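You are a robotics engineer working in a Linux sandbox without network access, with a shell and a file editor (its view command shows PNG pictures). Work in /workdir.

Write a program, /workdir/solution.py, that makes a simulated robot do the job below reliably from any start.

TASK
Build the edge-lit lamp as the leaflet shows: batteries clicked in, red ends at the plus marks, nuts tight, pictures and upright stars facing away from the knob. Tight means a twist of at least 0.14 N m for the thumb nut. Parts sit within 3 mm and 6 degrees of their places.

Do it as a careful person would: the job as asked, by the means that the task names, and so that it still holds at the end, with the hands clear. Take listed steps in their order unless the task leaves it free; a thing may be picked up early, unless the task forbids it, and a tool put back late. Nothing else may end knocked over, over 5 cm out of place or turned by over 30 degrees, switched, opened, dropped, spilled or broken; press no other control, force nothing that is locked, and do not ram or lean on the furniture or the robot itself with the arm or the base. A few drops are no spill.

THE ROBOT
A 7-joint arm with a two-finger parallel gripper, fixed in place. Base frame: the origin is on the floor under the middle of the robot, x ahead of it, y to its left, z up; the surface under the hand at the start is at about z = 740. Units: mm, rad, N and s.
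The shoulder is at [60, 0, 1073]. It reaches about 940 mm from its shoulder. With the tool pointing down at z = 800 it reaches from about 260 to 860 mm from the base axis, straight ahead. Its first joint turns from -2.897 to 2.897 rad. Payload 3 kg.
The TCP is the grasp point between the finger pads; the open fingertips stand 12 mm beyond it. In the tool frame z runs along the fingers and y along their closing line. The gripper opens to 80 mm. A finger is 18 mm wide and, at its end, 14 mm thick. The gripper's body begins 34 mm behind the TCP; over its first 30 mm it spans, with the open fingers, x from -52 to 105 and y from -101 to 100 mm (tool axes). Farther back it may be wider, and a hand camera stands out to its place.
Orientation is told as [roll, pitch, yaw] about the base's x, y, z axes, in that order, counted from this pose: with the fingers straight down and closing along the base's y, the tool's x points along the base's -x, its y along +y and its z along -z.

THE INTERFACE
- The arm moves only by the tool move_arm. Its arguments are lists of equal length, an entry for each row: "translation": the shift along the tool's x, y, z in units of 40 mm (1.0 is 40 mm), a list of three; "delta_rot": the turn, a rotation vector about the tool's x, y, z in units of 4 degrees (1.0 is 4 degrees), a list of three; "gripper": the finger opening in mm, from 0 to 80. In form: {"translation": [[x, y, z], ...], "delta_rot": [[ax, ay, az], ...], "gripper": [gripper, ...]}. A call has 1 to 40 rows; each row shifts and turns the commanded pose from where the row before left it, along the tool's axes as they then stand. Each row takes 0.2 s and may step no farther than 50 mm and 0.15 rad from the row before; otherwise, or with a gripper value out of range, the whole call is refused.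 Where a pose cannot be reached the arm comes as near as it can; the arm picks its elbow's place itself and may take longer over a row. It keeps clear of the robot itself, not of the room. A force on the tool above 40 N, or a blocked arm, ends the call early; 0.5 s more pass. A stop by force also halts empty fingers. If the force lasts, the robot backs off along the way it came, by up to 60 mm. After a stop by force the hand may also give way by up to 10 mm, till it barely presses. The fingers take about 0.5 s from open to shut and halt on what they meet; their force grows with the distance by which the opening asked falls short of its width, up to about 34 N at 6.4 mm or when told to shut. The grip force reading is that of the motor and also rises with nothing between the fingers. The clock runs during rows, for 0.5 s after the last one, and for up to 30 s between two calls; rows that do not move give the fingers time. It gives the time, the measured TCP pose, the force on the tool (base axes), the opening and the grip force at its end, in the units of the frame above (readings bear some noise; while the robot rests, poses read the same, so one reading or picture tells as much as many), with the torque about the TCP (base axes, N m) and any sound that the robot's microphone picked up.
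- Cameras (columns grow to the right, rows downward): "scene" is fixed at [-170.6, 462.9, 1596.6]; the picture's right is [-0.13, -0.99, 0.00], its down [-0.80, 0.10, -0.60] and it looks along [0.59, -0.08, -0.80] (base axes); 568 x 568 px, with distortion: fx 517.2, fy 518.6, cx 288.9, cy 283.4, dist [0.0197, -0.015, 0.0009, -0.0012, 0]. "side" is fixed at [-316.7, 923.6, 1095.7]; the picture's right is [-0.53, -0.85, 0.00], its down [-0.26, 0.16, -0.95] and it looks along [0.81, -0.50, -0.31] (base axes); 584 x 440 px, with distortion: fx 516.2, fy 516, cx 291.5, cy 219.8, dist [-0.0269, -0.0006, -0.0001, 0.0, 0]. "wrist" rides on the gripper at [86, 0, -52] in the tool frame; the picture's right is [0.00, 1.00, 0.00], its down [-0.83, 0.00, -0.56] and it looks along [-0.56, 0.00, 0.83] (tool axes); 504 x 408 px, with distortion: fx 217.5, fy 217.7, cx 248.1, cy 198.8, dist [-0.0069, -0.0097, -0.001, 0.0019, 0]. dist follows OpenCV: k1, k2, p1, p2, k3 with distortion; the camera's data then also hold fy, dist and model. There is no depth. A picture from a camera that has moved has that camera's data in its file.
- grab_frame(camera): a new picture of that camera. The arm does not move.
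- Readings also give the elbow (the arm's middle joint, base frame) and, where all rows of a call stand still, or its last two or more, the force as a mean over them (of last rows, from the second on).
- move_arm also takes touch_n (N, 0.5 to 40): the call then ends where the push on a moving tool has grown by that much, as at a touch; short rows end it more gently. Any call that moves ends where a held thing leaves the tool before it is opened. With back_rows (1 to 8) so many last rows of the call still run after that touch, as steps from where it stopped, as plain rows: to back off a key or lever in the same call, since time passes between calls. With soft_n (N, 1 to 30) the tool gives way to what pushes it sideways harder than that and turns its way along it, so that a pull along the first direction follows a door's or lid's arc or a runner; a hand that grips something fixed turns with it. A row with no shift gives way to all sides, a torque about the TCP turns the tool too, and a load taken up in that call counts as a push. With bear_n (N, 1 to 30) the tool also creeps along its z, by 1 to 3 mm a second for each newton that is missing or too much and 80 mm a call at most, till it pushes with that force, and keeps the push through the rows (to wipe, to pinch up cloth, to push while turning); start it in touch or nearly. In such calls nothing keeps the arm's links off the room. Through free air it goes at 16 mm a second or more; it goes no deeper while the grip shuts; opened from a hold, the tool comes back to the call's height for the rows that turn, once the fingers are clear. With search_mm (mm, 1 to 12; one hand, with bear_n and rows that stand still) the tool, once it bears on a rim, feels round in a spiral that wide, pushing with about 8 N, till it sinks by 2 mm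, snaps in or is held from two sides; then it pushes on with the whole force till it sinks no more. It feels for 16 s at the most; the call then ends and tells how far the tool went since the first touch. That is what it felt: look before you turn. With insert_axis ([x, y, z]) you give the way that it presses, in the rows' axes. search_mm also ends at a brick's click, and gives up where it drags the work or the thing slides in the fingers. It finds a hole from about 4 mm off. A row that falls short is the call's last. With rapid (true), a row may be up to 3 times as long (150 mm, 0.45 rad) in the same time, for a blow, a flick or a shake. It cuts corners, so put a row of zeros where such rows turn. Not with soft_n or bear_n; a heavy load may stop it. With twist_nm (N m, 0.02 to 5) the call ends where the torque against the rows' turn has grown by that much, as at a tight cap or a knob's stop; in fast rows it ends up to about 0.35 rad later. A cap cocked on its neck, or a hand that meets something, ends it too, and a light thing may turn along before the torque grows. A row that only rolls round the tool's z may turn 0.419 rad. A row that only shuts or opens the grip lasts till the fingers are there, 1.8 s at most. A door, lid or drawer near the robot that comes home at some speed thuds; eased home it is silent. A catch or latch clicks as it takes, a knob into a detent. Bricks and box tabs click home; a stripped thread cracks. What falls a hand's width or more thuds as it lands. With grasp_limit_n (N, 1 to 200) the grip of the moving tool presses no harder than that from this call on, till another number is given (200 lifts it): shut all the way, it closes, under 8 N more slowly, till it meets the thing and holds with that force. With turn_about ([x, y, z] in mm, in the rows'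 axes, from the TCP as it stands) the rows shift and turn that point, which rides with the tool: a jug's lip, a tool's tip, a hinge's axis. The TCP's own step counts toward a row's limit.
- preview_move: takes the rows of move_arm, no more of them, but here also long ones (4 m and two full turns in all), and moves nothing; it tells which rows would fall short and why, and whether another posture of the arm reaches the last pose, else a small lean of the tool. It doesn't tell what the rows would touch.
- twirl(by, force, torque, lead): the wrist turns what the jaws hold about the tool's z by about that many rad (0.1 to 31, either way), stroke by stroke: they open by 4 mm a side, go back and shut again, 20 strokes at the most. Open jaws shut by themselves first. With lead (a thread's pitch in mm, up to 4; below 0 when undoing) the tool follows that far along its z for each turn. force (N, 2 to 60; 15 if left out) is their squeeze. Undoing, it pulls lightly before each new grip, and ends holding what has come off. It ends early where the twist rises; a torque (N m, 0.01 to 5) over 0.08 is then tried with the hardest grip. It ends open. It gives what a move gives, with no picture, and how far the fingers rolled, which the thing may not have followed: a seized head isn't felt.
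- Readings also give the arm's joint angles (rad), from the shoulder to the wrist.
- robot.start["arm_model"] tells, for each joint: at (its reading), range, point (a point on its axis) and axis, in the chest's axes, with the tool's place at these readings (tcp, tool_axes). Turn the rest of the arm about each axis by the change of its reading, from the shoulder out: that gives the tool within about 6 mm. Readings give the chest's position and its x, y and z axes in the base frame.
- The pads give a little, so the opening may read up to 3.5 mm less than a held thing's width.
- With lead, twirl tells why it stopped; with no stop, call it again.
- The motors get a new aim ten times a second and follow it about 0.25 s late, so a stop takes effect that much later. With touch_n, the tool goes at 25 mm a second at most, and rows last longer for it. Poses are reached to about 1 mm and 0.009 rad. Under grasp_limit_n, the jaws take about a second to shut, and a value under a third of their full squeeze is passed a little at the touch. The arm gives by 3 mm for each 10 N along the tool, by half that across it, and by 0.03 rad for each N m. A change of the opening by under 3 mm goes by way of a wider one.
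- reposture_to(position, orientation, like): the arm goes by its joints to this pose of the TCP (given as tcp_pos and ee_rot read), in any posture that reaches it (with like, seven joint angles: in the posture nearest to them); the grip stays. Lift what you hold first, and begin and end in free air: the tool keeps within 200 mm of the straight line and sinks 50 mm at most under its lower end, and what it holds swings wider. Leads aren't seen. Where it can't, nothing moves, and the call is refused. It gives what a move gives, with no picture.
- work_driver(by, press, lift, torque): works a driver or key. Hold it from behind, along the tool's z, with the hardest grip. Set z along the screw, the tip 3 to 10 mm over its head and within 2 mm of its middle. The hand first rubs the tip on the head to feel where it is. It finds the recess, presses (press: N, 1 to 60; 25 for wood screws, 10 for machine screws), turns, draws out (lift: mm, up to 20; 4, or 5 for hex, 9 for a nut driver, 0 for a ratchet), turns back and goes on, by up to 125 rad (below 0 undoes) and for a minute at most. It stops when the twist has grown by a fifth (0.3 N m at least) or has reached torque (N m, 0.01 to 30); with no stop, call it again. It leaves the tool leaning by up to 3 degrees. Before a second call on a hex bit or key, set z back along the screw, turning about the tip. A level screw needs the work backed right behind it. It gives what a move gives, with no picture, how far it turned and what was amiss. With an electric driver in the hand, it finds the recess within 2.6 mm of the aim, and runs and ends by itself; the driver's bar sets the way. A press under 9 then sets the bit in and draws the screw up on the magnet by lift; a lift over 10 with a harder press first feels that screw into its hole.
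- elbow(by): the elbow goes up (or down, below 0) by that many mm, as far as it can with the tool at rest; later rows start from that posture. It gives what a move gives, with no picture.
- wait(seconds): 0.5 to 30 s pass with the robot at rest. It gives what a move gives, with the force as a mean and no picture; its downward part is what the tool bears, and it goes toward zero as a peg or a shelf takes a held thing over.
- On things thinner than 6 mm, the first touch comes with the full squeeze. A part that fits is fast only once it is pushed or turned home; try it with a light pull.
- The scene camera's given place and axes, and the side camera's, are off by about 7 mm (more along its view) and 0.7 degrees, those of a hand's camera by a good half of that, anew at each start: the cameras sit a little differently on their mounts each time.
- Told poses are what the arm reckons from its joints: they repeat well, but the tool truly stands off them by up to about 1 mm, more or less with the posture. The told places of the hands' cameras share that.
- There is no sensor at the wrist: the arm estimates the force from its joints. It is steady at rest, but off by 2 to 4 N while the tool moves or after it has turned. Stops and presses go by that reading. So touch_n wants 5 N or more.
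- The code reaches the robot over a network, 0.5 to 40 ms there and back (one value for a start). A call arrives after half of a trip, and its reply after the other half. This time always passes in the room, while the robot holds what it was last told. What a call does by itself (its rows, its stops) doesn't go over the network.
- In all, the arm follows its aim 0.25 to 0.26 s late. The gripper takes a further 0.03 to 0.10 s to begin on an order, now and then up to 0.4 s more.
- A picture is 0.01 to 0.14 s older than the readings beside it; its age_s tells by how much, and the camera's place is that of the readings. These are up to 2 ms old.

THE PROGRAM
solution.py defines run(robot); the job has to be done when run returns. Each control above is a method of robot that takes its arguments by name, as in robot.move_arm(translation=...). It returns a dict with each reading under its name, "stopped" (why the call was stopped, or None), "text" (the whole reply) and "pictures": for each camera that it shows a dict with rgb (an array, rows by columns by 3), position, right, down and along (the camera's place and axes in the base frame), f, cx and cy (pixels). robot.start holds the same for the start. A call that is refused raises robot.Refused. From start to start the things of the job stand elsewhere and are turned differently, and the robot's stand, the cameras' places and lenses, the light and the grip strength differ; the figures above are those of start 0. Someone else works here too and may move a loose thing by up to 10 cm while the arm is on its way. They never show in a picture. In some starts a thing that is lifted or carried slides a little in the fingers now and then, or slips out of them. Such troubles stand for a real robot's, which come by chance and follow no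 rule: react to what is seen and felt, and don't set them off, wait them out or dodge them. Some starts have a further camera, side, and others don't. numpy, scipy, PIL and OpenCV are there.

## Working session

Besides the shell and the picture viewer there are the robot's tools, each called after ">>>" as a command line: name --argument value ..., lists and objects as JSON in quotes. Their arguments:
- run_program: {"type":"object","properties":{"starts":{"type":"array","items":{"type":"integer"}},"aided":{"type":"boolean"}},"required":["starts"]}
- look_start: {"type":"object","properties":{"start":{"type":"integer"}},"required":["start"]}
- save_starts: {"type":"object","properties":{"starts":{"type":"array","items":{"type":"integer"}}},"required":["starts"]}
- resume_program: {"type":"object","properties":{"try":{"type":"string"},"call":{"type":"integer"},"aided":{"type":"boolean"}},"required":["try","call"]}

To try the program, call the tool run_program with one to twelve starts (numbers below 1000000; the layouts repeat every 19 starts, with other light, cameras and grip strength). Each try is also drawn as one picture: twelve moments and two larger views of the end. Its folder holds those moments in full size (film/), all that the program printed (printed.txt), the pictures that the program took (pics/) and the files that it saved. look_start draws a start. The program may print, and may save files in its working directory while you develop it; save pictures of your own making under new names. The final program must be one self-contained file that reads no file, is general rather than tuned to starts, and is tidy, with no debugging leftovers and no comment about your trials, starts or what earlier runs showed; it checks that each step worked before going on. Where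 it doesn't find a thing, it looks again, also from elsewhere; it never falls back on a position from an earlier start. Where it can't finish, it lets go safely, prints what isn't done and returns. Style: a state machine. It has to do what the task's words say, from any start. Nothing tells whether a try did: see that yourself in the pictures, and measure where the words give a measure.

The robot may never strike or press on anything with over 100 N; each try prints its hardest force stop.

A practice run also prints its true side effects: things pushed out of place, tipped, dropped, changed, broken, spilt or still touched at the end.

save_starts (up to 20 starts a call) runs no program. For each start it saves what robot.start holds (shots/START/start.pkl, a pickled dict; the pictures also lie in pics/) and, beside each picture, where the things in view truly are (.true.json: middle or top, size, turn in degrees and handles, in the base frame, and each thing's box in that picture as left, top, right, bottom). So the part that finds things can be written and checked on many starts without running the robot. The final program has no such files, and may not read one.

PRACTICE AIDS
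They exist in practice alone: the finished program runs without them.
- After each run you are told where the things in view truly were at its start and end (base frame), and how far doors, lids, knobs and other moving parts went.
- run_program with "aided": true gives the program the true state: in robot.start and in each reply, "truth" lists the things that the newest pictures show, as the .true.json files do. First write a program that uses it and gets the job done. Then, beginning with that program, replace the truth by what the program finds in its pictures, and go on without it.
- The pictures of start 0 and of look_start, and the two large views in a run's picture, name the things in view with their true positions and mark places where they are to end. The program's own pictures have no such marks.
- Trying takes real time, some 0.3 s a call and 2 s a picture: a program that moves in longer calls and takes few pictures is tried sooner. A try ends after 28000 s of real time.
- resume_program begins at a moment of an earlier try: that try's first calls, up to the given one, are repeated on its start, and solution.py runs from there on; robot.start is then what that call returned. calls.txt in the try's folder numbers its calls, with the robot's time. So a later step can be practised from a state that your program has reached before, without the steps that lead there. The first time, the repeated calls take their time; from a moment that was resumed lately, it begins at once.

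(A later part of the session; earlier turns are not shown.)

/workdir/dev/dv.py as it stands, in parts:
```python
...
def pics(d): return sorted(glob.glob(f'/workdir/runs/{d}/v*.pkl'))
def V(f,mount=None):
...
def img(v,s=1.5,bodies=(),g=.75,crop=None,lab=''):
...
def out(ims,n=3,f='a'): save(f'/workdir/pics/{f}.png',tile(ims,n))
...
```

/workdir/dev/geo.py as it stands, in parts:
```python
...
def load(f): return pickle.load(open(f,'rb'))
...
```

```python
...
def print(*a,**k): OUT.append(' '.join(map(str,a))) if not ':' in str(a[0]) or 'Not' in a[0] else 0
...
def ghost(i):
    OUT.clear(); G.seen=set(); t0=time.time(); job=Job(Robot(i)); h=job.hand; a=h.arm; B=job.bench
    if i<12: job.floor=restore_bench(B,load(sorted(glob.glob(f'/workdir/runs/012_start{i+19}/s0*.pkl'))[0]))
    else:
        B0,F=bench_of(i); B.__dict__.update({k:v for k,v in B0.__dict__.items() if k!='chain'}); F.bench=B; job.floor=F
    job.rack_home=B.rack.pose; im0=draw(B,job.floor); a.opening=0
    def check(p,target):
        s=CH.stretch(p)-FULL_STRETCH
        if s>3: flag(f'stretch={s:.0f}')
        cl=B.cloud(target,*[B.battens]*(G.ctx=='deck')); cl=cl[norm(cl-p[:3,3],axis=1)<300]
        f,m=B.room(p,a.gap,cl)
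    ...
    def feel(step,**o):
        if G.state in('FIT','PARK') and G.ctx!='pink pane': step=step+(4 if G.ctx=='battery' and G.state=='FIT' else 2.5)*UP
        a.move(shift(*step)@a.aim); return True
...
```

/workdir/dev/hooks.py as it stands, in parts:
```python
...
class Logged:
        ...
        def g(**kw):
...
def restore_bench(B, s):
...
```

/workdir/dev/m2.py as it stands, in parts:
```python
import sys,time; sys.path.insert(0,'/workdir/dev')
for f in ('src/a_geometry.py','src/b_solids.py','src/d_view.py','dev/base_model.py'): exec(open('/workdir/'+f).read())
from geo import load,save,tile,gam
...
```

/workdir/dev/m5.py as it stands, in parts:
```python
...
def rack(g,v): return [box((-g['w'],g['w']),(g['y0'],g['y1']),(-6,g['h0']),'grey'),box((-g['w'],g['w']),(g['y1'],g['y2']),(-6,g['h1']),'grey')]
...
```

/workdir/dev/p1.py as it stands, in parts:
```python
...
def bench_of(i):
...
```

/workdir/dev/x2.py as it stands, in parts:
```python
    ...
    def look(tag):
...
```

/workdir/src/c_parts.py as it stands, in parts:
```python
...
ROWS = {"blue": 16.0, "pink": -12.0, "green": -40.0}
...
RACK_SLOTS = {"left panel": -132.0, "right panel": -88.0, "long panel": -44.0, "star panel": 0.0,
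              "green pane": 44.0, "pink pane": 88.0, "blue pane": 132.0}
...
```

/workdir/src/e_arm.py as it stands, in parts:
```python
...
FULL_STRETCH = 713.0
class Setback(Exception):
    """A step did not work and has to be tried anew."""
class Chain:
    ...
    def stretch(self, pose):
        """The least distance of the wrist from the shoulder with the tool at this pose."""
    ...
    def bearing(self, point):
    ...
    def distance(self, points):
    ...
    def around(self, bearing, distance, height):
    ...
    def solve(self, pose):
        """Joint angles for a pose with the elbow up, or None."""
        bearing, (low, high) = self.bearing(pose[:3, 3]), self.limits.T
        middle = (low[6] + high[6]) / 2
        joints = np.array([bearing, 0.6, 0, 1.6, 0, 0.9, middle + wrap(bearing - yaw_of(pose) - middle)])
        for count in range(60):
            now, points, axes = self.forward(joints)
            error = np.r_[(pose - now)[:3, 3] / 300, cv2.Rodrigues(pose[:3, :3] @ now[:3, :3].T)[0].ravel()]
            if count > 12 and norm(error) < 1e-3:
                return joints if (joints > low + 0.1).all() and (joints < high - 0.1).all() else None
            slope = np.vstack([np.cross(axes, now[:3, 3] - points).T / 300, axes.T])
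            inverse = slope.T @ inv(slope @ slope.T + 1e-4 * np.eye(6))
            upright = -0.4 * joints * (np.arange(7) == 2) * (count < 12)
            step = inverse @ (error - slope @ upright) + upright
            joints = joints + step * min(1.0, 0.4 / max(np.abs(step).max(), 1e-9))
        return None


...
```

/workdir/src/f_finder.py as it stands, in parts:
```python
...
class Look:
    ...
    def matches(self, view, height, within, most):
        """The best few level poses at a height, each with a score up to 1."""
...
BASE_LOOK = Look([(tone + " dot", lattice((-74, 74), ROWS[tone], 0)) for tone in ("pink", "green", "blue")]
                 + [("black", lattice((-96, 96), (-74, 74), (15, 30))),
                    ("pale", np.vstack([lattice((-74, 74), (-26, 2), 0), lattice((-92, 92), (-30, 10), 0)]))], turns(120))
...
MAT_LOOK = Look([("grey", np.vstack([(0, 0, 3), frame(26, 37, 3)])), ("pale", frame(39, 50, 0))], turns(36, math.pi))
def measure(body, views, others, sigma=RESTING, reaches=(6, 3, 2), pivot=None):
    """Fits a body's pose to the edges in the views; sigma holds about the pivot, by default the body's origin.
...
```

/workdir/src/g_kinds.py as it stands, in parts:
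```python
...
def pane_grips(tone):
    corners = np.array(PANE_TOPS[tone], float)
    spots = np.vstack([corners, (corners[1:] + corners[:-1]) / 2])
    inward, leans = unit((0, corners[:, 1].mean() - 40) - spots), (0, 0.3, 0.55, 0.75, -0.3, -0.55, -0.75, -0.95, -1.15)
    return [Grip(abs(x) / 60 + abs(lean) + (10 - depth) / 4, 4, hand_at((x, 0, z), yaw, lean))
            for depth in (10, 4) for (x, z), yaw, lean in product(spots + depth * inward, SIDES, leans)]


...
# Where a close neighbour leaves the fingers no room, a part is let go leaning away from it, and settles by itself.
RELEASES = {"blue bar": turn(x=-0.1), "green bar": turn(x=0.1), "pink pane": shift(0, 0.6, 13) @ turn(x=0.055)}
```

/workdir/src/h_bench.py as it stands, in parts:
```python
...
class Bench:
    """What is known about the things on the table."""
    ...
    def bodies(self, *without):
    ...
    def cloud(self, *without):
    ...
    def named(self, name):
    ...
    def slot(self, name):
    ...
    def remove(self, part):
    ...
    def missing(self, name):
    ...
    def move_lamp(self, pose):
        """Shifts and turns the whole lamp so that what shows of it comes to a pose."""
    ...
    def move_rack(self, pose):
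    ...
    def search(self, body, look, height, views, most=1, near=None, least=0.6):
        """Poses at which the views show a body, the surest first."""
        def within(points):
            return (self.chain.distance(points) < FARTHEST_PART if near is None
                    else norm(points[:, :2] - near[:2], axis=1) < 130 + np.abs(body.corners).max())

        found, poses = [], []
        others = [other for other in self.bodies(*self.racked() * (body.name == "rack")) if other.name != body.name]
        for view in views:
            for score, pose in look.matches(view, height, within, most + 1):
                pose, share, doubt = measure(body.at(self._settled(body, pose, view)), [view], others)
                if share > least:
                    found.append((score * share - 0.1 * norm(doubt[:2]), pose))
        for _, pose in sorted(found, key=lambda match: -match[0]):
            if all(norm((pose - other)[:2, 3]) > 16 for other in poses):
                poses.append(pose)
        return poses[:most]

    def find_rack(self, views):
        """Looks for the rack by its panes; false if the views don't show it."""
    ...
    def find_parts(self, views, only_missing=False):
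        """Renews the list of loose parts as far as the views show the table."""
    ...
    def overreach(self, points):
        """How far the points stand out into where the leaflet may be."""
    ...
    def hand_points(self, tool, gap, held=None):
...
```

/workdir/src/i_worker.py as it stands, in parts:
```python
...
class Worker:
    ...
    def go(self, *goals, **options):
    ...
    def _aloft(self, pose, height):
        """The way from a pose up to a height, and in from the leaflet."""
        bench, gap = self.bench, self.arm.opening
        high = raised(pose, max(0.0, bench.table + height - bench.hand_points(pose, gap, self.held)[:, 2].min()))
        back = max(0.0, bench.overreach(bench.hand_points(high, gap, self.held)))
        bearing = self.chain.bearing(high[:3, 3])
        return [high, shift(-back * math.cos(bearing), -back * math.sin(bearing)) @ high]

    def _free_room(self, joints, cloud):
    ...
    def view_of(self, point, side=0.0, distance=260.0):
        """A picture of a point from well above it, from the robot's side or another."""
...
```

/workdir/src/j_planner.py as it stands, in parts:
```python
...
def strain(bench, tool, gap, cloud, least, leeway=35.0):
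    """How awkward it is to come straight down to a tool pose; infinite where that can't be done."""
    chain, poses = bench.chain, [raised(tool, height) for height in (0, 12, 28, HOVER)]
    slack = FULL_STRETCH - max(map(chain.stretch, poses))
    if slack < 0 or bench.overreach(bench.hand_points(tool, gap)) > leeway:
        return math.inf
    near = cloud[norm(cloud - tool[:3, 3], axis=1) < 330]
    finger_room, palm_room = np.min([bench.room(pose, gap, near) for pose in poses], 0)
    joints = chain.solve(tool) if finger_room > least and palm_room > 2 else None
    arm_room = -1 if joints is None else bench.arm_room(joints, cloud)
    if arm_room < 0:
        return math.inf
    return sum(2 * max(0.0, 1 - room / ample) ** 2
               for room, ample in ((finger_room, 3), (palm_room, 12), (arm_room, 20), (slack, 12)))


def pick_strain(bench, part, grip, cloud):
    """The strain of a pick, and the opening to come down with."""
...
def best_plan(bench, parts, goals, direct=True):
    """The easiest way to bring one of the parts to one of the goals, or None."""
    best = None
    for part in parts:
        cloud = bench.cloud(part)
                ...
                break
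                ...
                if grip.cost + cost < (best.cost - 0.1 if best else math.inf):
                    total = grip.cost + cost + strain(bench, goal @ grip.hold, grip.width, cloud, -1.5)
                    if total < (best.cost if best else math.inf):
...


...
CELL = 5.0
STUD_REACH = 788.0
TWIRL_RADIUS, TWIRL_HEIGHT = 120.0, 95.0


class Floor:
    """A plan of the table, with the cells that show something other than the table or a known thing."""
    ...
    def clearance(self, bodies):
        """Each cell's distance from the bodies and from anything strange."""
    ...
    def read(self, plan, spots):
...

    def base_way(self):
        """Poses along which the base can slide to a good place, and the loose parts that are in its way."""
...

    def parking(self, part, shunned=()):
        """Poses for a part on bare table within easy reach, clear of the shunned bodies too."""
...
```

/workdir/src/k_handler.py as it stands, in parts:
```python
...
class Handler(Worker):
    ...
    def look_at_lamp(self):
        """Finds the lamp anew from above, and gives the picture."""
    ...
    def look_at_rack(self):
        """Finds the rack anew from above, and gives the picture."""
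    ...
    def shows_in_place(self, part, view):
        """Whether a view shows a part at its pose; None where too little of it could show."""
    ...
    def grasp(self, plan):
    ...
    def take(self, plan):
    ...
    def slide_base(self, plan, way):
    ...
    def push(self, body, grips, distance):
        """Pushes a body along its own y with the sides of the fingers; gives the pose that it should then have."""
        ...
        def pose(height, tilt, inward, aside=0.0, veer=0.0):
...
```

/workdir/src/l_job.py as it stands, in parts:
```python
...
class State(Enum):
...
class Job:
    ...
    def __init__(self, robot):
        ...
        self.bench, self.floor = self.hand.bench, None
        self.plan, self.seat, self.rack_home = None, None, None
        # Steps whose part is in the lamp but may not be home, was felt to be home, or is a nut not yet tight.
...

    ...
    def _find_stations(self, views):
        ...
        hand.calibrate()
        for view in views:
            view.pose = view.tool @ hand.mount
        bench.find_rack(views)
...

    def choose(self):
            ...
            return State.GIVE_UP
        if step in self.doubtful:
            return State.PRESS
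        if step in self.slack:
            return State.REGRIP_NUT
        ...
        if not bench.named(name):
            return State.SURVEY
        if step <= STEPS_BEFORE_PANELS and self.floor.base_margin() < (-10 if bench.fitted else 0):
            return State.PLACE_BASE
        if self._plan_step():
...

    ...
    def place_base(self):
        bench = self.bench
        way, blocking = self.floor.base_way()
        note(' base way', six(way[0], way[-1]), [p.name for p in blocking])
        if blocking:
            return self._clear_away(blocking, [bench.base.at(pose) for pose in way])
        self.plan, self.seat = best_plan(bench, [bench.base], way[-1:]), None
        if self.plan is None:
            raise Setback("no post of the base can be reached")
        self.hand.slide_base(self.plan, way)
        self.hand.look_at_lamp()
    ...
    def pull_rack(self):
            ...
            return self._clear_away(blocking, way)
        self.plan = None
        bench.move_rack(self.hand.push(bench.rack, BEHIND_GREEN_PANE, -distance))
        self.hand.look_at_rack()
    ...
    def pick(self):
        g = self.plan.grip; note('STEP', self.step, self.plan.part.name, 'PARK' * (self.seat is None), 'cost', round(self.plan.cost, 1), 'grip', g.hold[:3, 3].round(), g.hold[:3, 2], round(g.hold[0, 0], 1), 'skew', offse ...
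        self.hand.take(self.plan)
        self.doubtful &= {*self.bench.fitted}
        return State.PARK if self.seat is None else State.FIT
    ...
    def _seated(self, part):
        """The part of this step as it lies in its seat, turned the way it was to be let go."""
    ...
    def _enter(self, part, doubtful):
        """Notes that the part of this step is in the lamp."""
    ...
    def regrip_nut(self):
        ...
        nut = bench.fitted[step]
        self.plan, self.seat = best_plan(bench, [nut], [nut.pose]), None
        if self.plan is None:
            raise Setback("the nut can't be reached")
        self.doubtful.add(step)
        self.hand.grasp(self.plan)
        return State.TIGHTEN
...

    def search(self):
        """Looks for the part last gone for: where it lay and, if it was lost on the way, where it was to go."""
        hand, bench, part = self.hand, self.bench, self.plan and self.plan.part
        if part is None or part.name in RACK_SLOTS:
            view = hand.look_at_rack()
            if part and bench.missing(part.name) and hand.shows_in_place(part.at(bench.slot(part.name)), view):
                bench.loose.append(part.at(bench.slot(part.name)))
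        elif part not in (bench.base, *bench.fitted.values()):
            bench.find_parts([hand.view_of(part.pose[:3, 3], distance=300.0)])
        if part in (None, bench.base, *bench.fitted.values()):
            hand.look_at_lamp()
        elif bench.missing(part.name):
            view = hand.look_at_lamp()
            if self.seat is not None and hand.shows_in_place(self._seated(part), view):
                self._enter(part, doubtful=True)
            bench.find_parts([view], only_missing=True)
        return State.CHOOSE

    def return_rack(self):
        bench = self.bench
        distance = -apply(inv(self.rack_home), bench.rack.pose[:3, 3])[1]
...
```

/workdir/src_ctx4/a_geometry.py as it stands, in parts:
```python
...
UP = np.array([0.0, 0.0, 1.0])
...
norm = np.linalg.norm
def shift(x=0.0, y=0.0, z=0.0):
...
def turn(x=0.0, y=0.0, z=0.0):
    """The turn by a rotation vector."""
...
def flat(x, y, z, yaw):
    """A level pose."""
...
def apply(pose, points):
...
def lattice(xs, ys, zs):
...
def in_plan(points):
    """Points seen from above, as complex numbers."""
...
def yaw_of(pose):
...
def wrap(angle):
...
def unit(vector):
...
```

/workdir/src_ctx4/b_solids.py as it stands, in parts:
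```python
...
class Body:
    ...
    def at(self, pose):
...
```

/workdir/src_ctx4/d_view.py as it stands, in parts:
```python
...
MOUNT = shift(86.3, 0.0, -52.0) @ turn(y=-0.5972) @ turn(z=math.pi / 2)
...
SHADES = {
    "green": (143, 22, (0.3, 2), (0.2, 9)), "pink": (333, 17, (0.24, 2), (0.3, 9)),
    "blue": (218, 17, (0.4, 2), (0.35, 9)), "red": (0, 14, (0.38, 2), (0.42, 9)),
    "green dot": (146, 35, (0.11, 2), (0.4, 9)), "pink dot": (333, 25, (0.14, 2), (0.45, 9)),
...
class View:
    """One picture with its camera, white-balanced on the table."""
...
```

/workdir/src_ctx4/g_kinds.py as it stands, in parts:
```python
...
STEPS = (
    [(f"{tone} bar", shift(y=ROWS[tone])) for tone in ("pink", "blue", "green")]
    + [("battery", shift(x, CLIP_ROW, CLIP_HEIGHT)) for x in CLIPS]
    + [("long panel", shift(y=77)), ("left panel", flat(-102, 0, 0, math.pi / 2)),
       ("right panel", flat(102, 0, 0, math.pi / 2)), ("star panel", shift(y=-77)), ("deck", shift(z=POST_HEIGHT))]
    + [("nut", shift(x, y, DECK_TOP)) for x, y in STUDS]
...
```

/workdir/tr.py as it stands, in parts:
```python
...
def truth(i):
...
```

```bash
cd /workdir; python - <<'EOF'
def sub(f, a, b, n=1):
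    s = open(f).read(); assert s.count(a) >= 1, (f, a); open(f, 'w').write(s.replace(a, b, n))
sub('src/e_arm.py', '(joints > low + 0.1).all() and (joints < high - 0.1).all()', '(joints > low + 0.04).all() and (joints < high - 0.04).all()')
sub('src/g_kinds.py', '''    inward, leans = unit((0, corners[:, 1].mean() - 40) - spots), (0, 0.3, 0.55, 0.75, -0.3, -0.55, -0.75, -0.95, -1.15)
''', '''    inward = unit((0, corners[:, 1].mean() - 40) - spots)
    leans = (0, 0.3, 0.55, 0.66, 0.75, -0.3, -0.55, -0.66, -0.75, -0.85, -0.95, -1.15)
''')
sub('src/g_kinds.py', '''"pink pane": shift(0, 0.6, 13) @ turn(x=0.055)}''', '''
            "pink pane": shift(0, 0.6, 13) @ turn(x=0.055), "green pane": shift(0, 0.5, 9) @ turn(x=0.04)}''')
sub('src/g_kinds.py', '''turn(x=0.1), \n''', '''turn(x=0.1),\n''')
p='src/j_planner.py'
s=open(p).read(); a=s.index('    def base_way'); b=s.index('    def parking')
s=s[:a]+'''    def _base_goals(self):
        """Shifts and turns that bring the base to a good place, and how poor each place is."""
        bench, start = self.bench, self.bench.base.pose
        moves = lattice(np.arange(-240, 241, 10), np.arange(-240, 241, 10), np.arange(-0.8, 0.81, 0.1))
        spots, yaws = in_plan(start[:3, 3]) + in_plan(moves), yaw_of(start) + moves[:, 2]
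        margins = self.margins(spots, yaws)
        end_on = np.maximum(0, 1 - np.abs(np.sin(yaws - np.angle(spots - in_plan(bench.chain.shoulder)))) / 0.4)
        costs = np.abs(in_plan(moves)) / 100 + 1.5 * np.abs(moves[:, 2]) + end_on - np.minimum(margins, 25) / 40
        return moves[margins > 7], costs[margins > 7]

    def base_way(self):
        """Poses along which the base can slide to a good place, and the small parts that are in its way."""
        bench, start = self.bench, self.bench.base.pose
        small = [part for part in bench.loose if part.look and part.name != "deck"]
        plan, shares = self.clearance(bench.bodies(bench.base, *small)), np.linspace(0, 1, 9)
        moves, costs = self._base_goals()
        for bend, swerve in product((0, 0.12, -0.12, 0.25, -0.25), (0, 0.2, -0.2)):
            bulge = 4 * shares * (1 - shares)
            spots = in_plan(start[:3, 3]) + in_plan(moves)[:, None] * (shares + 1j * bend * bulge)
            headings = np.exp(1j * (yaw_of(start) + moves[:, 2:] * shares + swerve * bulge))
            rooms = self.read(plan, spots[..., None] + headings[..., None] * BASE_OUTLINE).min(2)
            free = (rooms.min(1) >= np.minimum(CELL, rooms[:, 0])) & (rooms[:, -1] >= 2 * CELL)
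            if free.any():
                break
        else:
            raise Setback("there is no place within reach for the base")
        spots, headings = spots[free], headings[free]
        blocks = np.zeros((len(small), len(spots)), bool)
        for row, part in zip(blocks, small):
            local = (in_plan(apply(part.pose, part.points[::12])) - spots[..., None]) / headings[..., None]
            apart = np.maximum(np.abs(local.real) - 110, np.abs(local.imag) - 85).min(2)
            row[:] = (apart[:, 1:].min(1) < np.minimum(8, apart[:, 0])) | (apart[:, -1] < 22)
        best = np.argmin(costs[free] + blocks.sum(0) - np.minimum(rooms[free, 1:], 25).mean(1) / 12)
        way = [flat(spot.real, spot.imag, start[2, 3], np.angle(way)) for spot, way in zip(spots[best], headings[best])]
        return way, [part for part, row in zip(small, blocks) if row[best]]

'''+s[b:]
s=s.replace('''TWIRL_RADIUS, TWIRL_HEIGHT = 120.0, 95.0
''','''TWIRL_RADIUS, TWIRL_HEIGHT = 120.0, 95.0
BASE_OUTLINE = in_plan(np.vstack([lattice((-110, 110), np.linspace(-85, 85, 12), 0),
                                  lattice(np.linspace(-110, 110, 15), (-85, 85), 0)]))
''')
open(p,'w').write(s)
sub('dev/ghost.py',"G.ctx!='pink pane'","G.ctx not in('pink pane','green pane')")
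EOF
cat > dev/f3.py <<'EOF'
exec(open('/workdir/dev/dv.py').read())
d='012_start26'; s=load(sorted(glob.glob(f'/workdir/runs/{d}/s0*.pkl'))[0]); B=Bench(CH); restore_bench(B,s)
vs=[V(f,s['mount']) for f in pics(d)[:3]]; k=B.kinds['green bar']
print([t for t in truth(7) if 'green l' in t['name']][0]['centre'])
for v in vs:
    for sc,p in k.look.matches(v,B.table,lambda P:CH.distance(P)<930,3):
        q,sh,db=measure(k.at(p),[v],[b for b in B.bodies() if b.name!=k.name]); print(p[:3,3],round(sc,2),q[:3,3],round(sh,2),db[:2])
    print()
out([img(v,1.2) for v in vs])
EOF
python dev/f3.py; cp pics/a.png pics/b.png;  timeout 500 python dev/ghost.py 14 18 12 17 3 2>&1 | tail -30
```

```text
[184.0, 641.0, 749.0]

[706.82 359.22 740.1 ] 0.68 [706.82 359.22 740.1 ] 0.0 [10. 10.]
[759.78 339.7  740.1 ] 0.64 [759.78 339.7  740.1 ] 0.0 [10. 10.]
[725.02 358.62 740.1 ] 0.59 [725.02 358.62 740.1 ] 0.0 [10. 10.]

[758.83 341.9  740.1 ] 0.9 [758.69 343.15 740.1 ] 0.92 [1.1  6.22]
[743.92 364.27 740.1 ] 0.71 [743.92 364.27 740.1 ] 0.0 [10. 10.]
[719.65 364.63 740.1 ] 0.69 [719.65 364.63 740.1 ] 0.0 [10. 10.]

14: !THERE IS NO PLACE WITHIN REACH FOR THE BASE 4s
12: base[-32. -17. 200.] park-nut(1.5) rack65[] pink pane(0.6 [ 21. 109.] -0.3) green pane(3.0 [-50.  74.] 0.7) [FIT green pane: palm=0.2] The lamp is built. 18s
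18: park-pink bar(0.0) park-nut(0.0) park-nut(0.0) park-nut(0.0) park-battery(0.0) park-blue bar(1.7) park-battery(2.5) base[ -54. -143.  100.] battery(3.4) [FIT battery: finger=-1.6] pulldeck [VERI nut: way=5] rack28[] pink pane(0.6 [ 21. 109.] -0.3) [FIT pink pane: stretch=9] [FIT pink pane: way=6] The lamp is built. 32s
3: park-nut(0.0) park-nut(0.0) park-nut(0.0) base[-148.   27. -200.] battery(2.6) [FIT battery: finger=-1.5] pulldeck pink pane(0.8 [ 21. 109.] 0.0) green pane(3.0 [-50.  74.] 0.7) [FIT green pane: palm=0.2] The lamp is built. 16s
17: park-battery(0.0) park-nut(0.0) park-battery(1.0) base[  97.  -15. -800.] star panel(4.3) park-nut(1.0) rack28[] pink pane(6.1 [-54.  61.] 0.6) [FIT pink pane: way=-2] [FIT pink pane: palm=0.7] [VERI pink pane: stretch=7] [VERI pink pane: way=2] !THE GREEN PANE CAN'T BE REACHED 26s
```

View /workdir/pics/b.png

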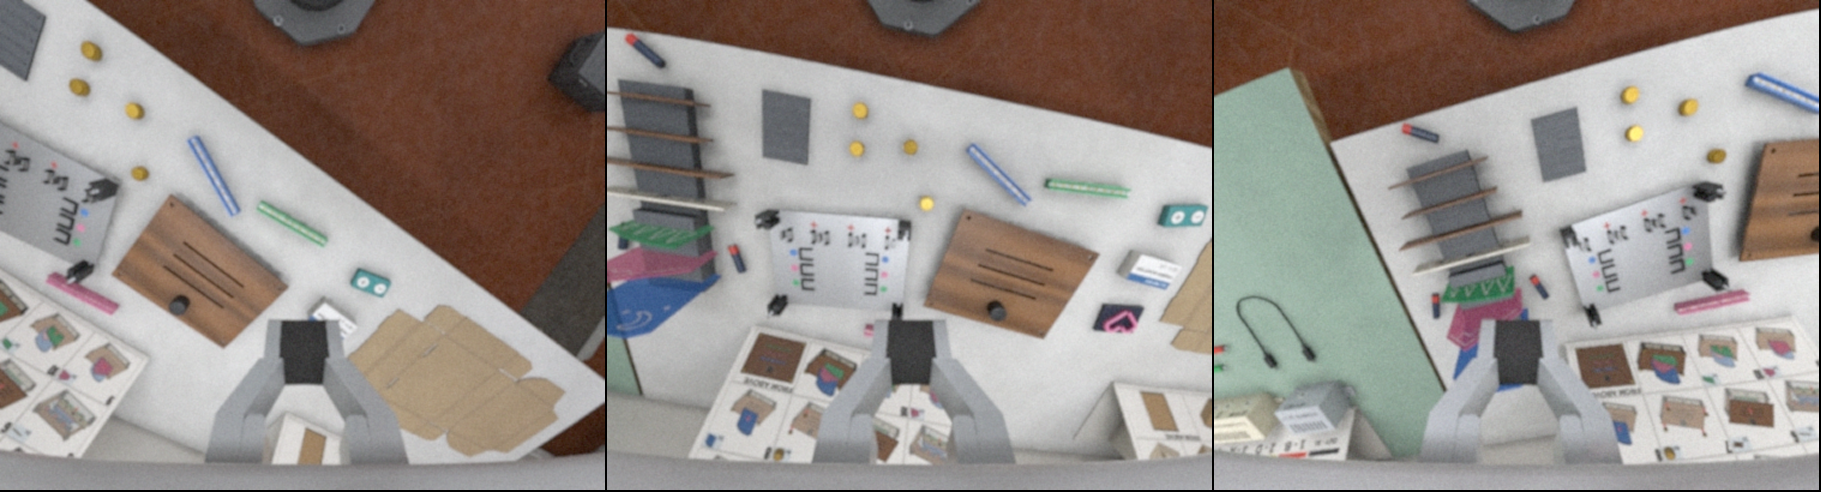

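View /workdir/pics/a.png

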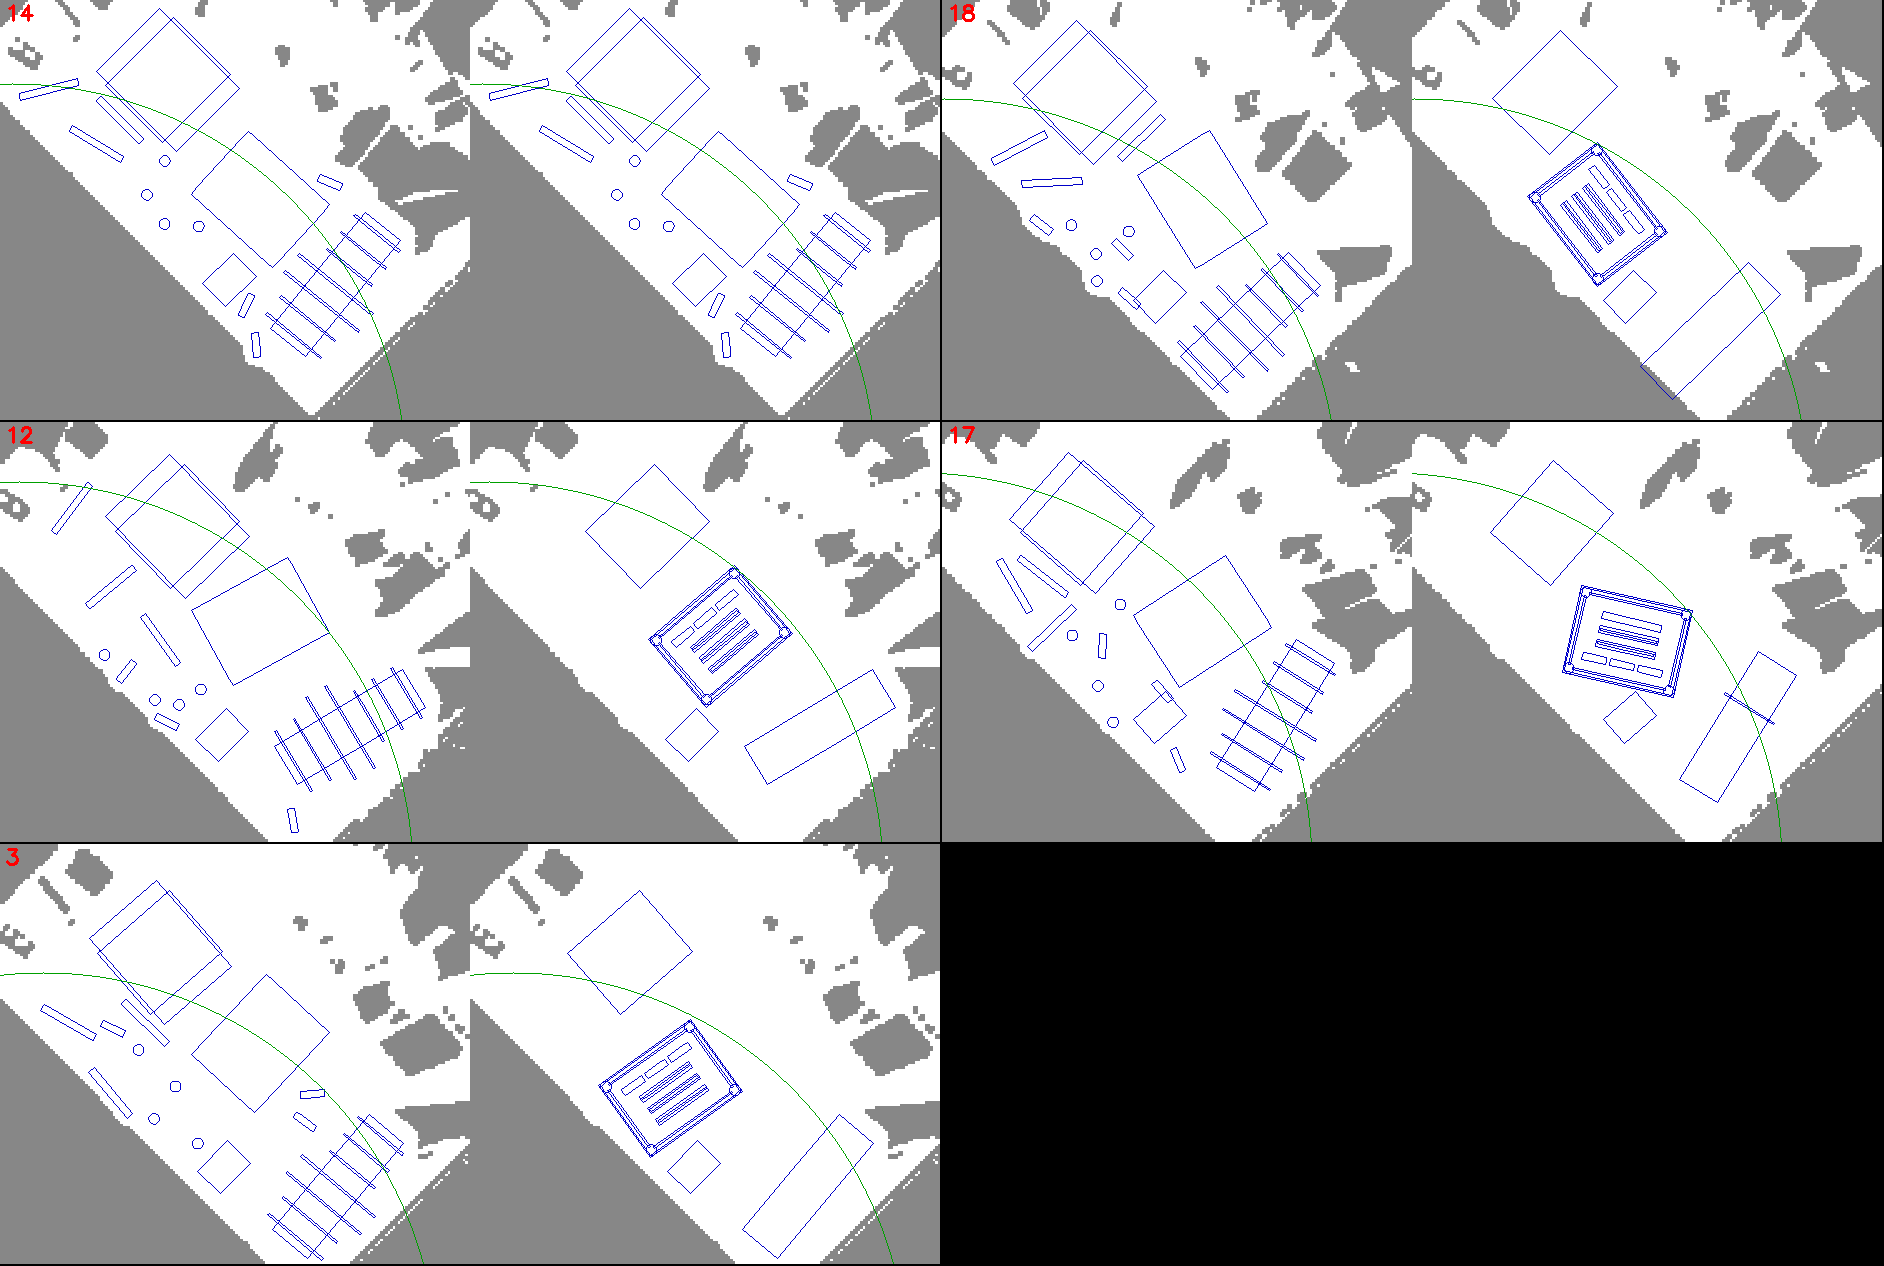

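```bash
cd /workdir; cat > dev/g2.py <<'EOF'
exec(open('/workdir/dev/p1.py').read().split("def simulate")[0])
def short(g): return '%d/%.2f%s'%(g.hold[0,3],math.asin(abs(g.hold[0,2])),'u' if g.hold[2,0]>0 else 'd')
for i in (17,13,5,0):
  B,F=bench_of(i)
  B.loose=B.named('green pane'); p=B.loose[0]; home=B.rack.pose; B.base.pose=None
  print(i,'rack r',round(CH.distance(home[:3,3])),'b',round(wrap(yaw_of(home)-CH.bearing(home[:3,3])),2))
  for d in (0,45,90,150):
    B.move_rack(home@shift(y=-d)); cl=B.cloud(p)
    print('  ',d,*[short(g) for g in p.grips if abs(g.hold[0,2])>.55 and abs(g.hold[0,3])>53 and g.hold[0,2]*g.hold[0,3]<0 and pick_strain(B,p,g,cl[cl[:,2]>748])[0]<9])
B=Bench(CH); restore_bench(B,load(sorted(glob.glob('/workdir/runs/012_start22/s0*.pkl'))[0]))
for s,(n,seat) in enumerate(STEPS[:-1]):
    q=B.named(n)[0]; B.remove(q); B.fitted[s]=q.at(B.base.pose@seat)
p=B.named('green pane')[0]; B.rack.pose=None; B.mat.pose=None; B.battens.pose=None
for b in np.arange(0,6.2,.4):
    c=CH.around(.8,670,751); B.move_lamp(flat(*c,.8+b)@shift(z=33.8)); cl=B.cloud(p)
    print(round(b,1),*[short(g) for g in p.grips if abs(g.hold[0,3])>53 and strain(B,B.base.pose@STEPS[-1][1]@p.release@g.hold,4,cl,-1.5)<3])
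EOF
python dev/g2.py
```

```text
17 rack r 776 b -0.96
   0 -54/0.66d -54/0.66u -54/0.75d -54/0.75u -54/0.85u -54/0.95u -54/1.15u
   45 -54/0.66d -54/0.66u -54/0.75d -54/0.75u -54/0.85u -54/0.95u -54/1.15u
   90 -54/0.66d -54/0.66u -54/0.75d -54/0.75u -54/0.85u -54/0.95u -54/1.15u
   150 -54/0.66d -54/0.66u -54/0.75u -54/0.85u -54/0.95u -54/1.15u
13 rack r 779 b -1.29
   0 -54/0.66d -54/0.66u -54/0.75d -54/0.75u
   45 -54/0.66d -54/0.66u -54/0.75d -54/0.75u -54/0.85u -54/0.95u -54/1.15u
   90 -54/0.66d -54/0.66u -54/0.75u -54/0.85u -54/0.95u -54/1.15u
   150 54/0.66u 54/0.66d -54/0.66u 54/0.75u 54/0.75d -54/0.75u 54/0.85u -54/0.85u 54/0.95u -54/0.95u -54/1.15u
5 rack r 721 b -1.35
   0 -54/0.66d -54/0.66u -54/0.75u -54/0.85u -54/0.95u -54/1.15u
   45 54/0.66u 54/0.66d -54/0.66u 54/0.75u 54/0.75d -54/0.75u -54/0.85u -54/0.95u -54/1.15u
   90 54/0.66u 54/0.66d -54/0.66u 54/0.75u 54/0.75d -54/0.75u 54/0.85u -54/0.85u 54/0.95u -54/0.95u 54/1.15u -54/1.15u
   150 54/0.66u 54/0.66d -54/0.66u 54/0.75u 54/0.75d -54/0.75u 54/0.85u -54/0.85u 54/0.95u -54/0.95u 54/1.15u -54/1.15u
0 rack r 689 b -1.48
   0 54/0.66u 54/0.66d -54/0.66u 54/0.75u 54/0.75d -54/0.75u 54/0.85u -54/0.85u 54/0.95u -54/0.95u -54/1.15u
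   45 54/0.66u 54/0.66d -54/0.66u 54/0.75u 54/0.75d -54/0.75u 54/0.85u -54/0.85u 54/0.95u -54/0.95u 54/1.15u -54/1.15u
   90 54/0.66u 54/0.66d -54/0.66u 54/0.75u 54/0.75d -54/0.75u 54/0.85u -54/0.85u 54/0.95u -54/0.95u 54/1.15u -54/1.15u
   150 54/0.66u 54/0.66d -54/0.66u 54/0.75u 54/0.75d -54/0.75u 54/0.85u -54/0.85u 54/0.95u -54/0.95u 54/1.15u -54/1.15u
0.0 -54/0.66d -54/0.66u -54/0.75d -54/0.75u
0.4 -54/0.66d -54/0.75d
0.8 -54/0.66d -54/0.66u -54/0.75d -54/0.75u -54/0.85u -54/0.95u -54/1.15u
1.2 -54/0.66d -54/0.66u -54/0.75d -54/0.75u -54/0.85u -54/0.95u -54/1.15u
1.6 54/0.66u -54/0.66d -54/0.66u 54/0.75u -54/0.75d -54/0.75u 54/0.85u -54/0.85u 54/0.95u -54/0.95u 54/1.15u -54/1.15u
2.0 54/0.66u 54/0.66d 54/0.75u 54/0.85u 54/0.95u 54/1.15u
2.4 54/0.66u 54/0.66d 54/0.75u 54/0.85u 54/0.95u 54/1.15u
2.8 54/0.66u 54/0.66d 54/0.75u 54/0.75d 54/0.85u 54/0.95u
3.2 54/0.66u 54/0.66d
3.6 54/0.66d 54/0.75d
4.0 54/0.66u 54/0.66d -54/0.66u 54/0.75u 54/0.75d -54/0.75u 54/0.85u 54/0.95u 54/1.15u
4.4 54/0.66u 54/0.66d -54/0.66u 54/0.75u 54/0.75d -54/0.75u 54/0.85u -54/0.85u 54/0.95u -54/0.95u 54/1.15u -54/1.15u
4.8 54/0.66u 54/0.66d -54/0.66u 54/0.75u 54/0.75d -54/0.75u 54/0.85u -54/0.85u 54/0.95u -54/0.95u 54/1.15u -54/1.15u
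5.2 54/0.66u 54/0.66d -54/0.66u 54/0.75u 54/0.75d -54/0.75u 54/0.85u -54/0.85u 54/0.95u -54/0.95u -54/1.15u
5.6 -54/0.66d -54/0.66u -54/0.75d -54/0.75u -54/0.85u -54/0.95u -54/1.15u
6.0 -54/0.66d -54/0.66u -54/0.75d -54/0.75u
```

```bash
cd /workdir; python - <<'EOF'
def sub(f, a, b, n=1):
    s = open(f).read(); assert s.count(a) >= 1, (f, a); open(f, 'w').write(s.replace(a, b, n))
p='src/j_planner.py'
sub(p,'''        moves = lattice(np.arange(-240, 241, 10), np.arange(-240, 241, 10), np.arange(-0.8, 0.81, 0.1))
        spots, yaws = in_plan(start[:3, 3]) + in_plan(moves), yaw_of(start) + moves[:, 2]
        margins = self.margins(spots, yaws)
        end_on = np.maximum(0, 1 - np.abs(np.sin(yaws - np.angle(spots - in_plan(bench.chain.shoulder)))) / 0.4)
        costs = np.abs(in_plan(moves)) / 100 + 1.5 * np.abs(moves[:, 2]) + end_on - np.minimum(margins, 25) / 40
''','''        moves = lattice(np.arange(-240, 241, 10), np.arange(-240, 241, 10), np.arange(-1.4, 1.41, 0.1))
        spots, yaws = in_plan(start[:3, 3]) + in_plan(moves), yaw_of(start) + moves[:, 2]
        margins = self.margins(spots, yaws)
        wrist = np.abs(spots + np.exp(1j * yaws) * WRIST_AT_GREEN_PANE - in_plan(bench.chain.shoulder))
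        costs = (np.abs(in_plan(moves)) / 100 + 1.5 * np.abs(moves[:, 2]) - np.minimum(margins, 25) / 40
                 + 4 * (wrist > 745) + np.maximum(0, 520 - wrist) / 30)
''')
sub(p,'''BASE_OUTLINE =''','''# The green pane goes in from the side, best from the lamp's left; the wrist is then about here in the lamp's plan.
WRIST_AT_GREEN_PANE = -195 - 40j
BASE_OUTLINE =''')
sub(p,'product((0, 0.12, -0.12, 0.25, -0.25), (0, 0.2, -0.2))','product((0, 0.15, -0.15, 0.3, -0.3, 0.45, -0.45), (0, 0.2, -0.2))')
sub(p,'grip.width, cloud, -1.5)','grip.width, cloud, 0.0)')
sub(p,'((finger_room, 3), (palm_room, 12), (arm_room, 20), (slack, 12))','((finger_room, 3), (palm_room, 7), (palm_room, 14), (arm_room, 20), (slack, 12))')
sub('src/g_kinds.py','(10 - depth) / 4','(10 - depth) / 6')
w='src/i_worker.py'
sub(w,'''        """The way from a pose up to a height, and in from the leaflet."""''','''        """The way from a pose up to a height within reach, and in from the leaflet."""''')
sub(w,'''        back = max(0.0, bench.overreach(bench.hand_points(high, gap, self.held)))
        bearing = self.chain.bearing(high[:3, 3])
        return [high, shift(-back * math.cos(bearing), -back * math.sin(bearing)) @ high]
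''','''        inward = unit((self.chain.shoulder - high[:3, 3]) * [1, 1, 0])
        high = shift(*inward * 1.1 * max(0.0, self.chain.stretch(high) - FULL_STRETCH)) @ high
        return [high, shift(*inward * max(0.0, bench.overreach(bench.hand_points(high, gap, self.held)))) @ high]
''')
h='src/h_bench.py'
sub(h,'''                if share > least:
''','''                if share > least and all(other.distance(pose[None, :3, 3] + 3 * UP) > 0 for other in fixtures):
''')
sub(h,'''        for view in views:
            for score''','''        fixtures = [other for other in others if other in (self.rack, self.battens) and body.name != "deck"]
        for view in views:
            for score''')
j='src/l_job.py'
sub(j,"self.plan, self.seat, self.rack_home = None, None, None","self.plan, self.seat, self.sought, self.rack_home = None, None, None, None")
sub(j,'''        if step in self.doubtful:
            return State.PRESS
''','''        self.sought, self.seat = bench.fitted.get(step), None
        if step in self.doubtful:
            return State.PRESS
''')
sub(j,'''            return State.SURVEY
        if step <= STEPS''','''            return State.SURVEY
        self.sought = bench.named(name)[0]
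        if step <= STEPS''')
sub(j,'''        bench = self.bench
        way, blocking = self.floor.base_way()
''','''        bench, self.sought = self.bench, self.bench.base
        way, blocking = self.floor.base_way()
''')
sub(j,'''        self.plan, self.seat = best_plan(bench, [bench.base], way[-1:]), None
        if self.plan is None:
            raise Setback("no post of the base can be reached")
        self.hand.slide_base(self.plan, way)''','''        plan = best_plan(bench, [bench.base], way[-1:])
        if plan is None:
            raise Setback("no post of the base can be reached")
        self.hand.slide_base(plan, way)''')
sub(j,'''        self.plan = None
        bench.move_rack(self.hand.push(bench.rack, BEHIND''','''        self.sought, self.seat = bench.rack, None
        bench.move_rack(self.hand.push(bench.rack, BEHIND''')
sub(j,'''        self.plan = None
        bench.move_rack(self.hand.push(bench.rack, BEFORE''','''        self.sought = bench.rack
        bench.move_rack(self.hand.push(bench.rack, BEFORE''')
sub(j,'''        self.hand.take(self.plan)
''','''        self.sought = self.plan.part
        self.hand.take(self.plan)
''')
sub(j,'''        self.plan, self.seat = best_plan(bench, [nut], [nut.pose]), None
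        if self.plan is None:
            raise Setback("the nut can't be reached")
        self.doubtful.add(step)
        self.hand.grasp(self.plan)''','''        plan = best_plan(bench, [nut], [nut.pose])
        if plan is None:
            raise Setback("the nut can't be reached")
        self.doubtful.add(step)
        self.hand.grasp(plan)''')
s=open(j).read()
a=s.index('    def search(self):'); b=s.index('    def return_rack')
s=s[:a]+'''    def search(self):
        """Looks for the thing last gone for: where it lay and, if it was lost on the way, where it was to go."""
        hand, bench, thing = self.hand, self.bench, self.sought
        if thing in (None, bench.base, *bench.fitted.values()) or self.step in bench.fitted:
            hand.look_at_lamp()
        elif thing is bench.rack or thing.name in RACK_SLOTS:
            view = hand.look_at_rack()
            if thing is not bench.rack and bench.missing(thing.name):
                sheet = thing.at(bench.slot(thing.name))
                bench.loose += [sheet] if hand.shows_in_place(sheet, view) else []
        else:
            bench.find_parts([hand.view_of(thing.pose[:3, 3], distance=300.0)])
        if thing and thing.name in bench.kinds and bench.missing(thing.name):
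            view = hand.look_at_lamp()
            if self.seat is not None and hand.shows_in_place(self._seated(thing), view):
                self._enter(thing, doubtful=True)
            bench.find_parts([view], only_missing=True)
        return State.CHOOSE

'''+s[b:]
open(j,'w').write(s)
sub('src/d_view.py','''    "green": (143, 22, (0.3, 2), (0.2, 9)), "pink": (333, 17, (0.24, 2), (0.3, 9)),
    "blue": (218, 17, (0.4, 2), (0.35, 9)),''','''    "green": (140, 26, (0.18, 2), (0.2, 9)), "pink": (333, 19, (0.17, 2), (0.3, 9)),
    "blue": (218, 19, (0.25, 2), (0.35, 9)),''')
EOF
cat > dev/f4.py <<'EOF'
# survey check on all saved survey pictures against the truth
exec(open('/workdir/dev/dv.py').read())
from multiprocessing import Pool
NAMES={'battery':'battery','nut':'thumb nut','deck':'slotted deck',**{t+' bar':t+' light bar' for t in ROWS}}
def one(d):
    i=int(d.split('start')[1])%19; T=truth(i); B=Bench(CH); st=sorted(glob.glob(f'/workdir/runs/{d}/s0*.pkl')); t0=time.time()
    m=load(st[0])['mount'] if st else None
    fs=pics(d)[:3]
    if len(fs)<3: return ''
    vs=[]
    for f in fs:
        c=load(f); vs.append(View(c,c['tcp'],c['gap'],MOUNT if m is None else m))
    b=B.search(B.base,BASE_LOOK,751,vs)
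    if not b or not B.find_rack(vs): return f'{d} NO STATION {len(b)}'
    B.base.pose=b[0]; B.mat.pose=next(iter(B.search(B.mat,MAT_LOOK,740,vs,least=.66)),None); B.find_parts(vs); o=[] if B.mat.pose is not None else ['nomat']
    tol=6 if st else 14
    e=norm(B.rack.pose[:2,3]-[t for t in T if t['name']=='star panel'][0]['centre'][:2])
    if e>tol: o.append(f'rack off {e:.0f}')
    for k,n in NAMES.items():
        ts=[t['centre'] for t in T if t['name']==n]; ps=[p.pose[:3,3] for p in B.named(k)]
        if B.missing(k): o.append(f'miss {k}')
        for p in ps:
            e=min(norm(p[:2]-t[:2]) for t in ts)
            if e>tol and (k!='nut' or len(ts)==4): o.append(f'{k} off {e:.0f}')
            if k=='battery' and p[2]>749: o.append(f'batt z{p[2]:.0f}')
    return f'{d} {o} {time.time()-t0:.0f}s' if o else ''
if __name__=='__main__':
    D=[os.path.basename(d) for a in sys.argv[1:] for d in sorted(glob.glob('/workdir/runs/'+a))]
    print(len(D),*filter(None,Pool(2).map(one,D,1)),sep='\n')
EOF
python dev/f4.py '012_*' '007_*'
```

```text
20
012_start23 ['miss battery'] 6s
012_start27 ['batt z752'] 7s
007_start13 ['miss deck'] 6s
007_start14 ['miss battery', 'miss deck'] 7s
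007_start15 ['miss deck'] 7s
007_start16 ['miss deck'] 7s
007_start18 ['miss deck'] 7s
007_start4 ['miss battery'] 7s
```

```bash
cd /workdir; sed -i 's/if i<12: job.floor=/if i<12 and i!=7: job.floor=/' dev/ghost.py; timeout 570 python dev/ghost.py 2>&1 | tail -30
```

```text
  File "/workdir/src/l_job.py", line 152, in place_base
    self.hand.slide_base(plan, way)
    ~~~~~~~~~~~~~~~~~~~~^^^^^^^^^^^
  File "/workdir/src/k_handler.py", line 132, in slide_base
    self.grasp(plan)
    ~~~~~~~~~~^^^^^^
  File "/workdir/src/k_handler.py", line 119, in grasp
    self.arm.grip(0)
    ~~~~~~~~~~~~~^^^
  File "/workdir/src/e_arm.py", line 130, in grip
    self._rows([self.aim] * 2, grasp_limit_n=force)
    ~~~~~~~~~~^^^^^^^^^^^^^^^^^^^^^^^^^^^^^^^^^^^^^
  File "/workdir/dev/ghost.py", line 36, in rows
    if 'grasp_limit_n' in o: a.gap=max(a.opening,job.plan.grip.width-1) if a.opening==0 else a.opening
                                                 ^^^^^^^^^^^^^
AttributeError: 'NoneType' object has no attribute 'grip'
"""

The above exception was the direct cause of the following exception:

Traceback (most recent call last):
  File "/workdir/dev/ghost.py", line 63, in <module>
    out(Pool(2).map(ghost,L,1)[:6],2)
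        ~~~~~~~~~~~^^^^^^^^^^^
AttributeError: 'NoneType' object has no attribute 'grip'
```

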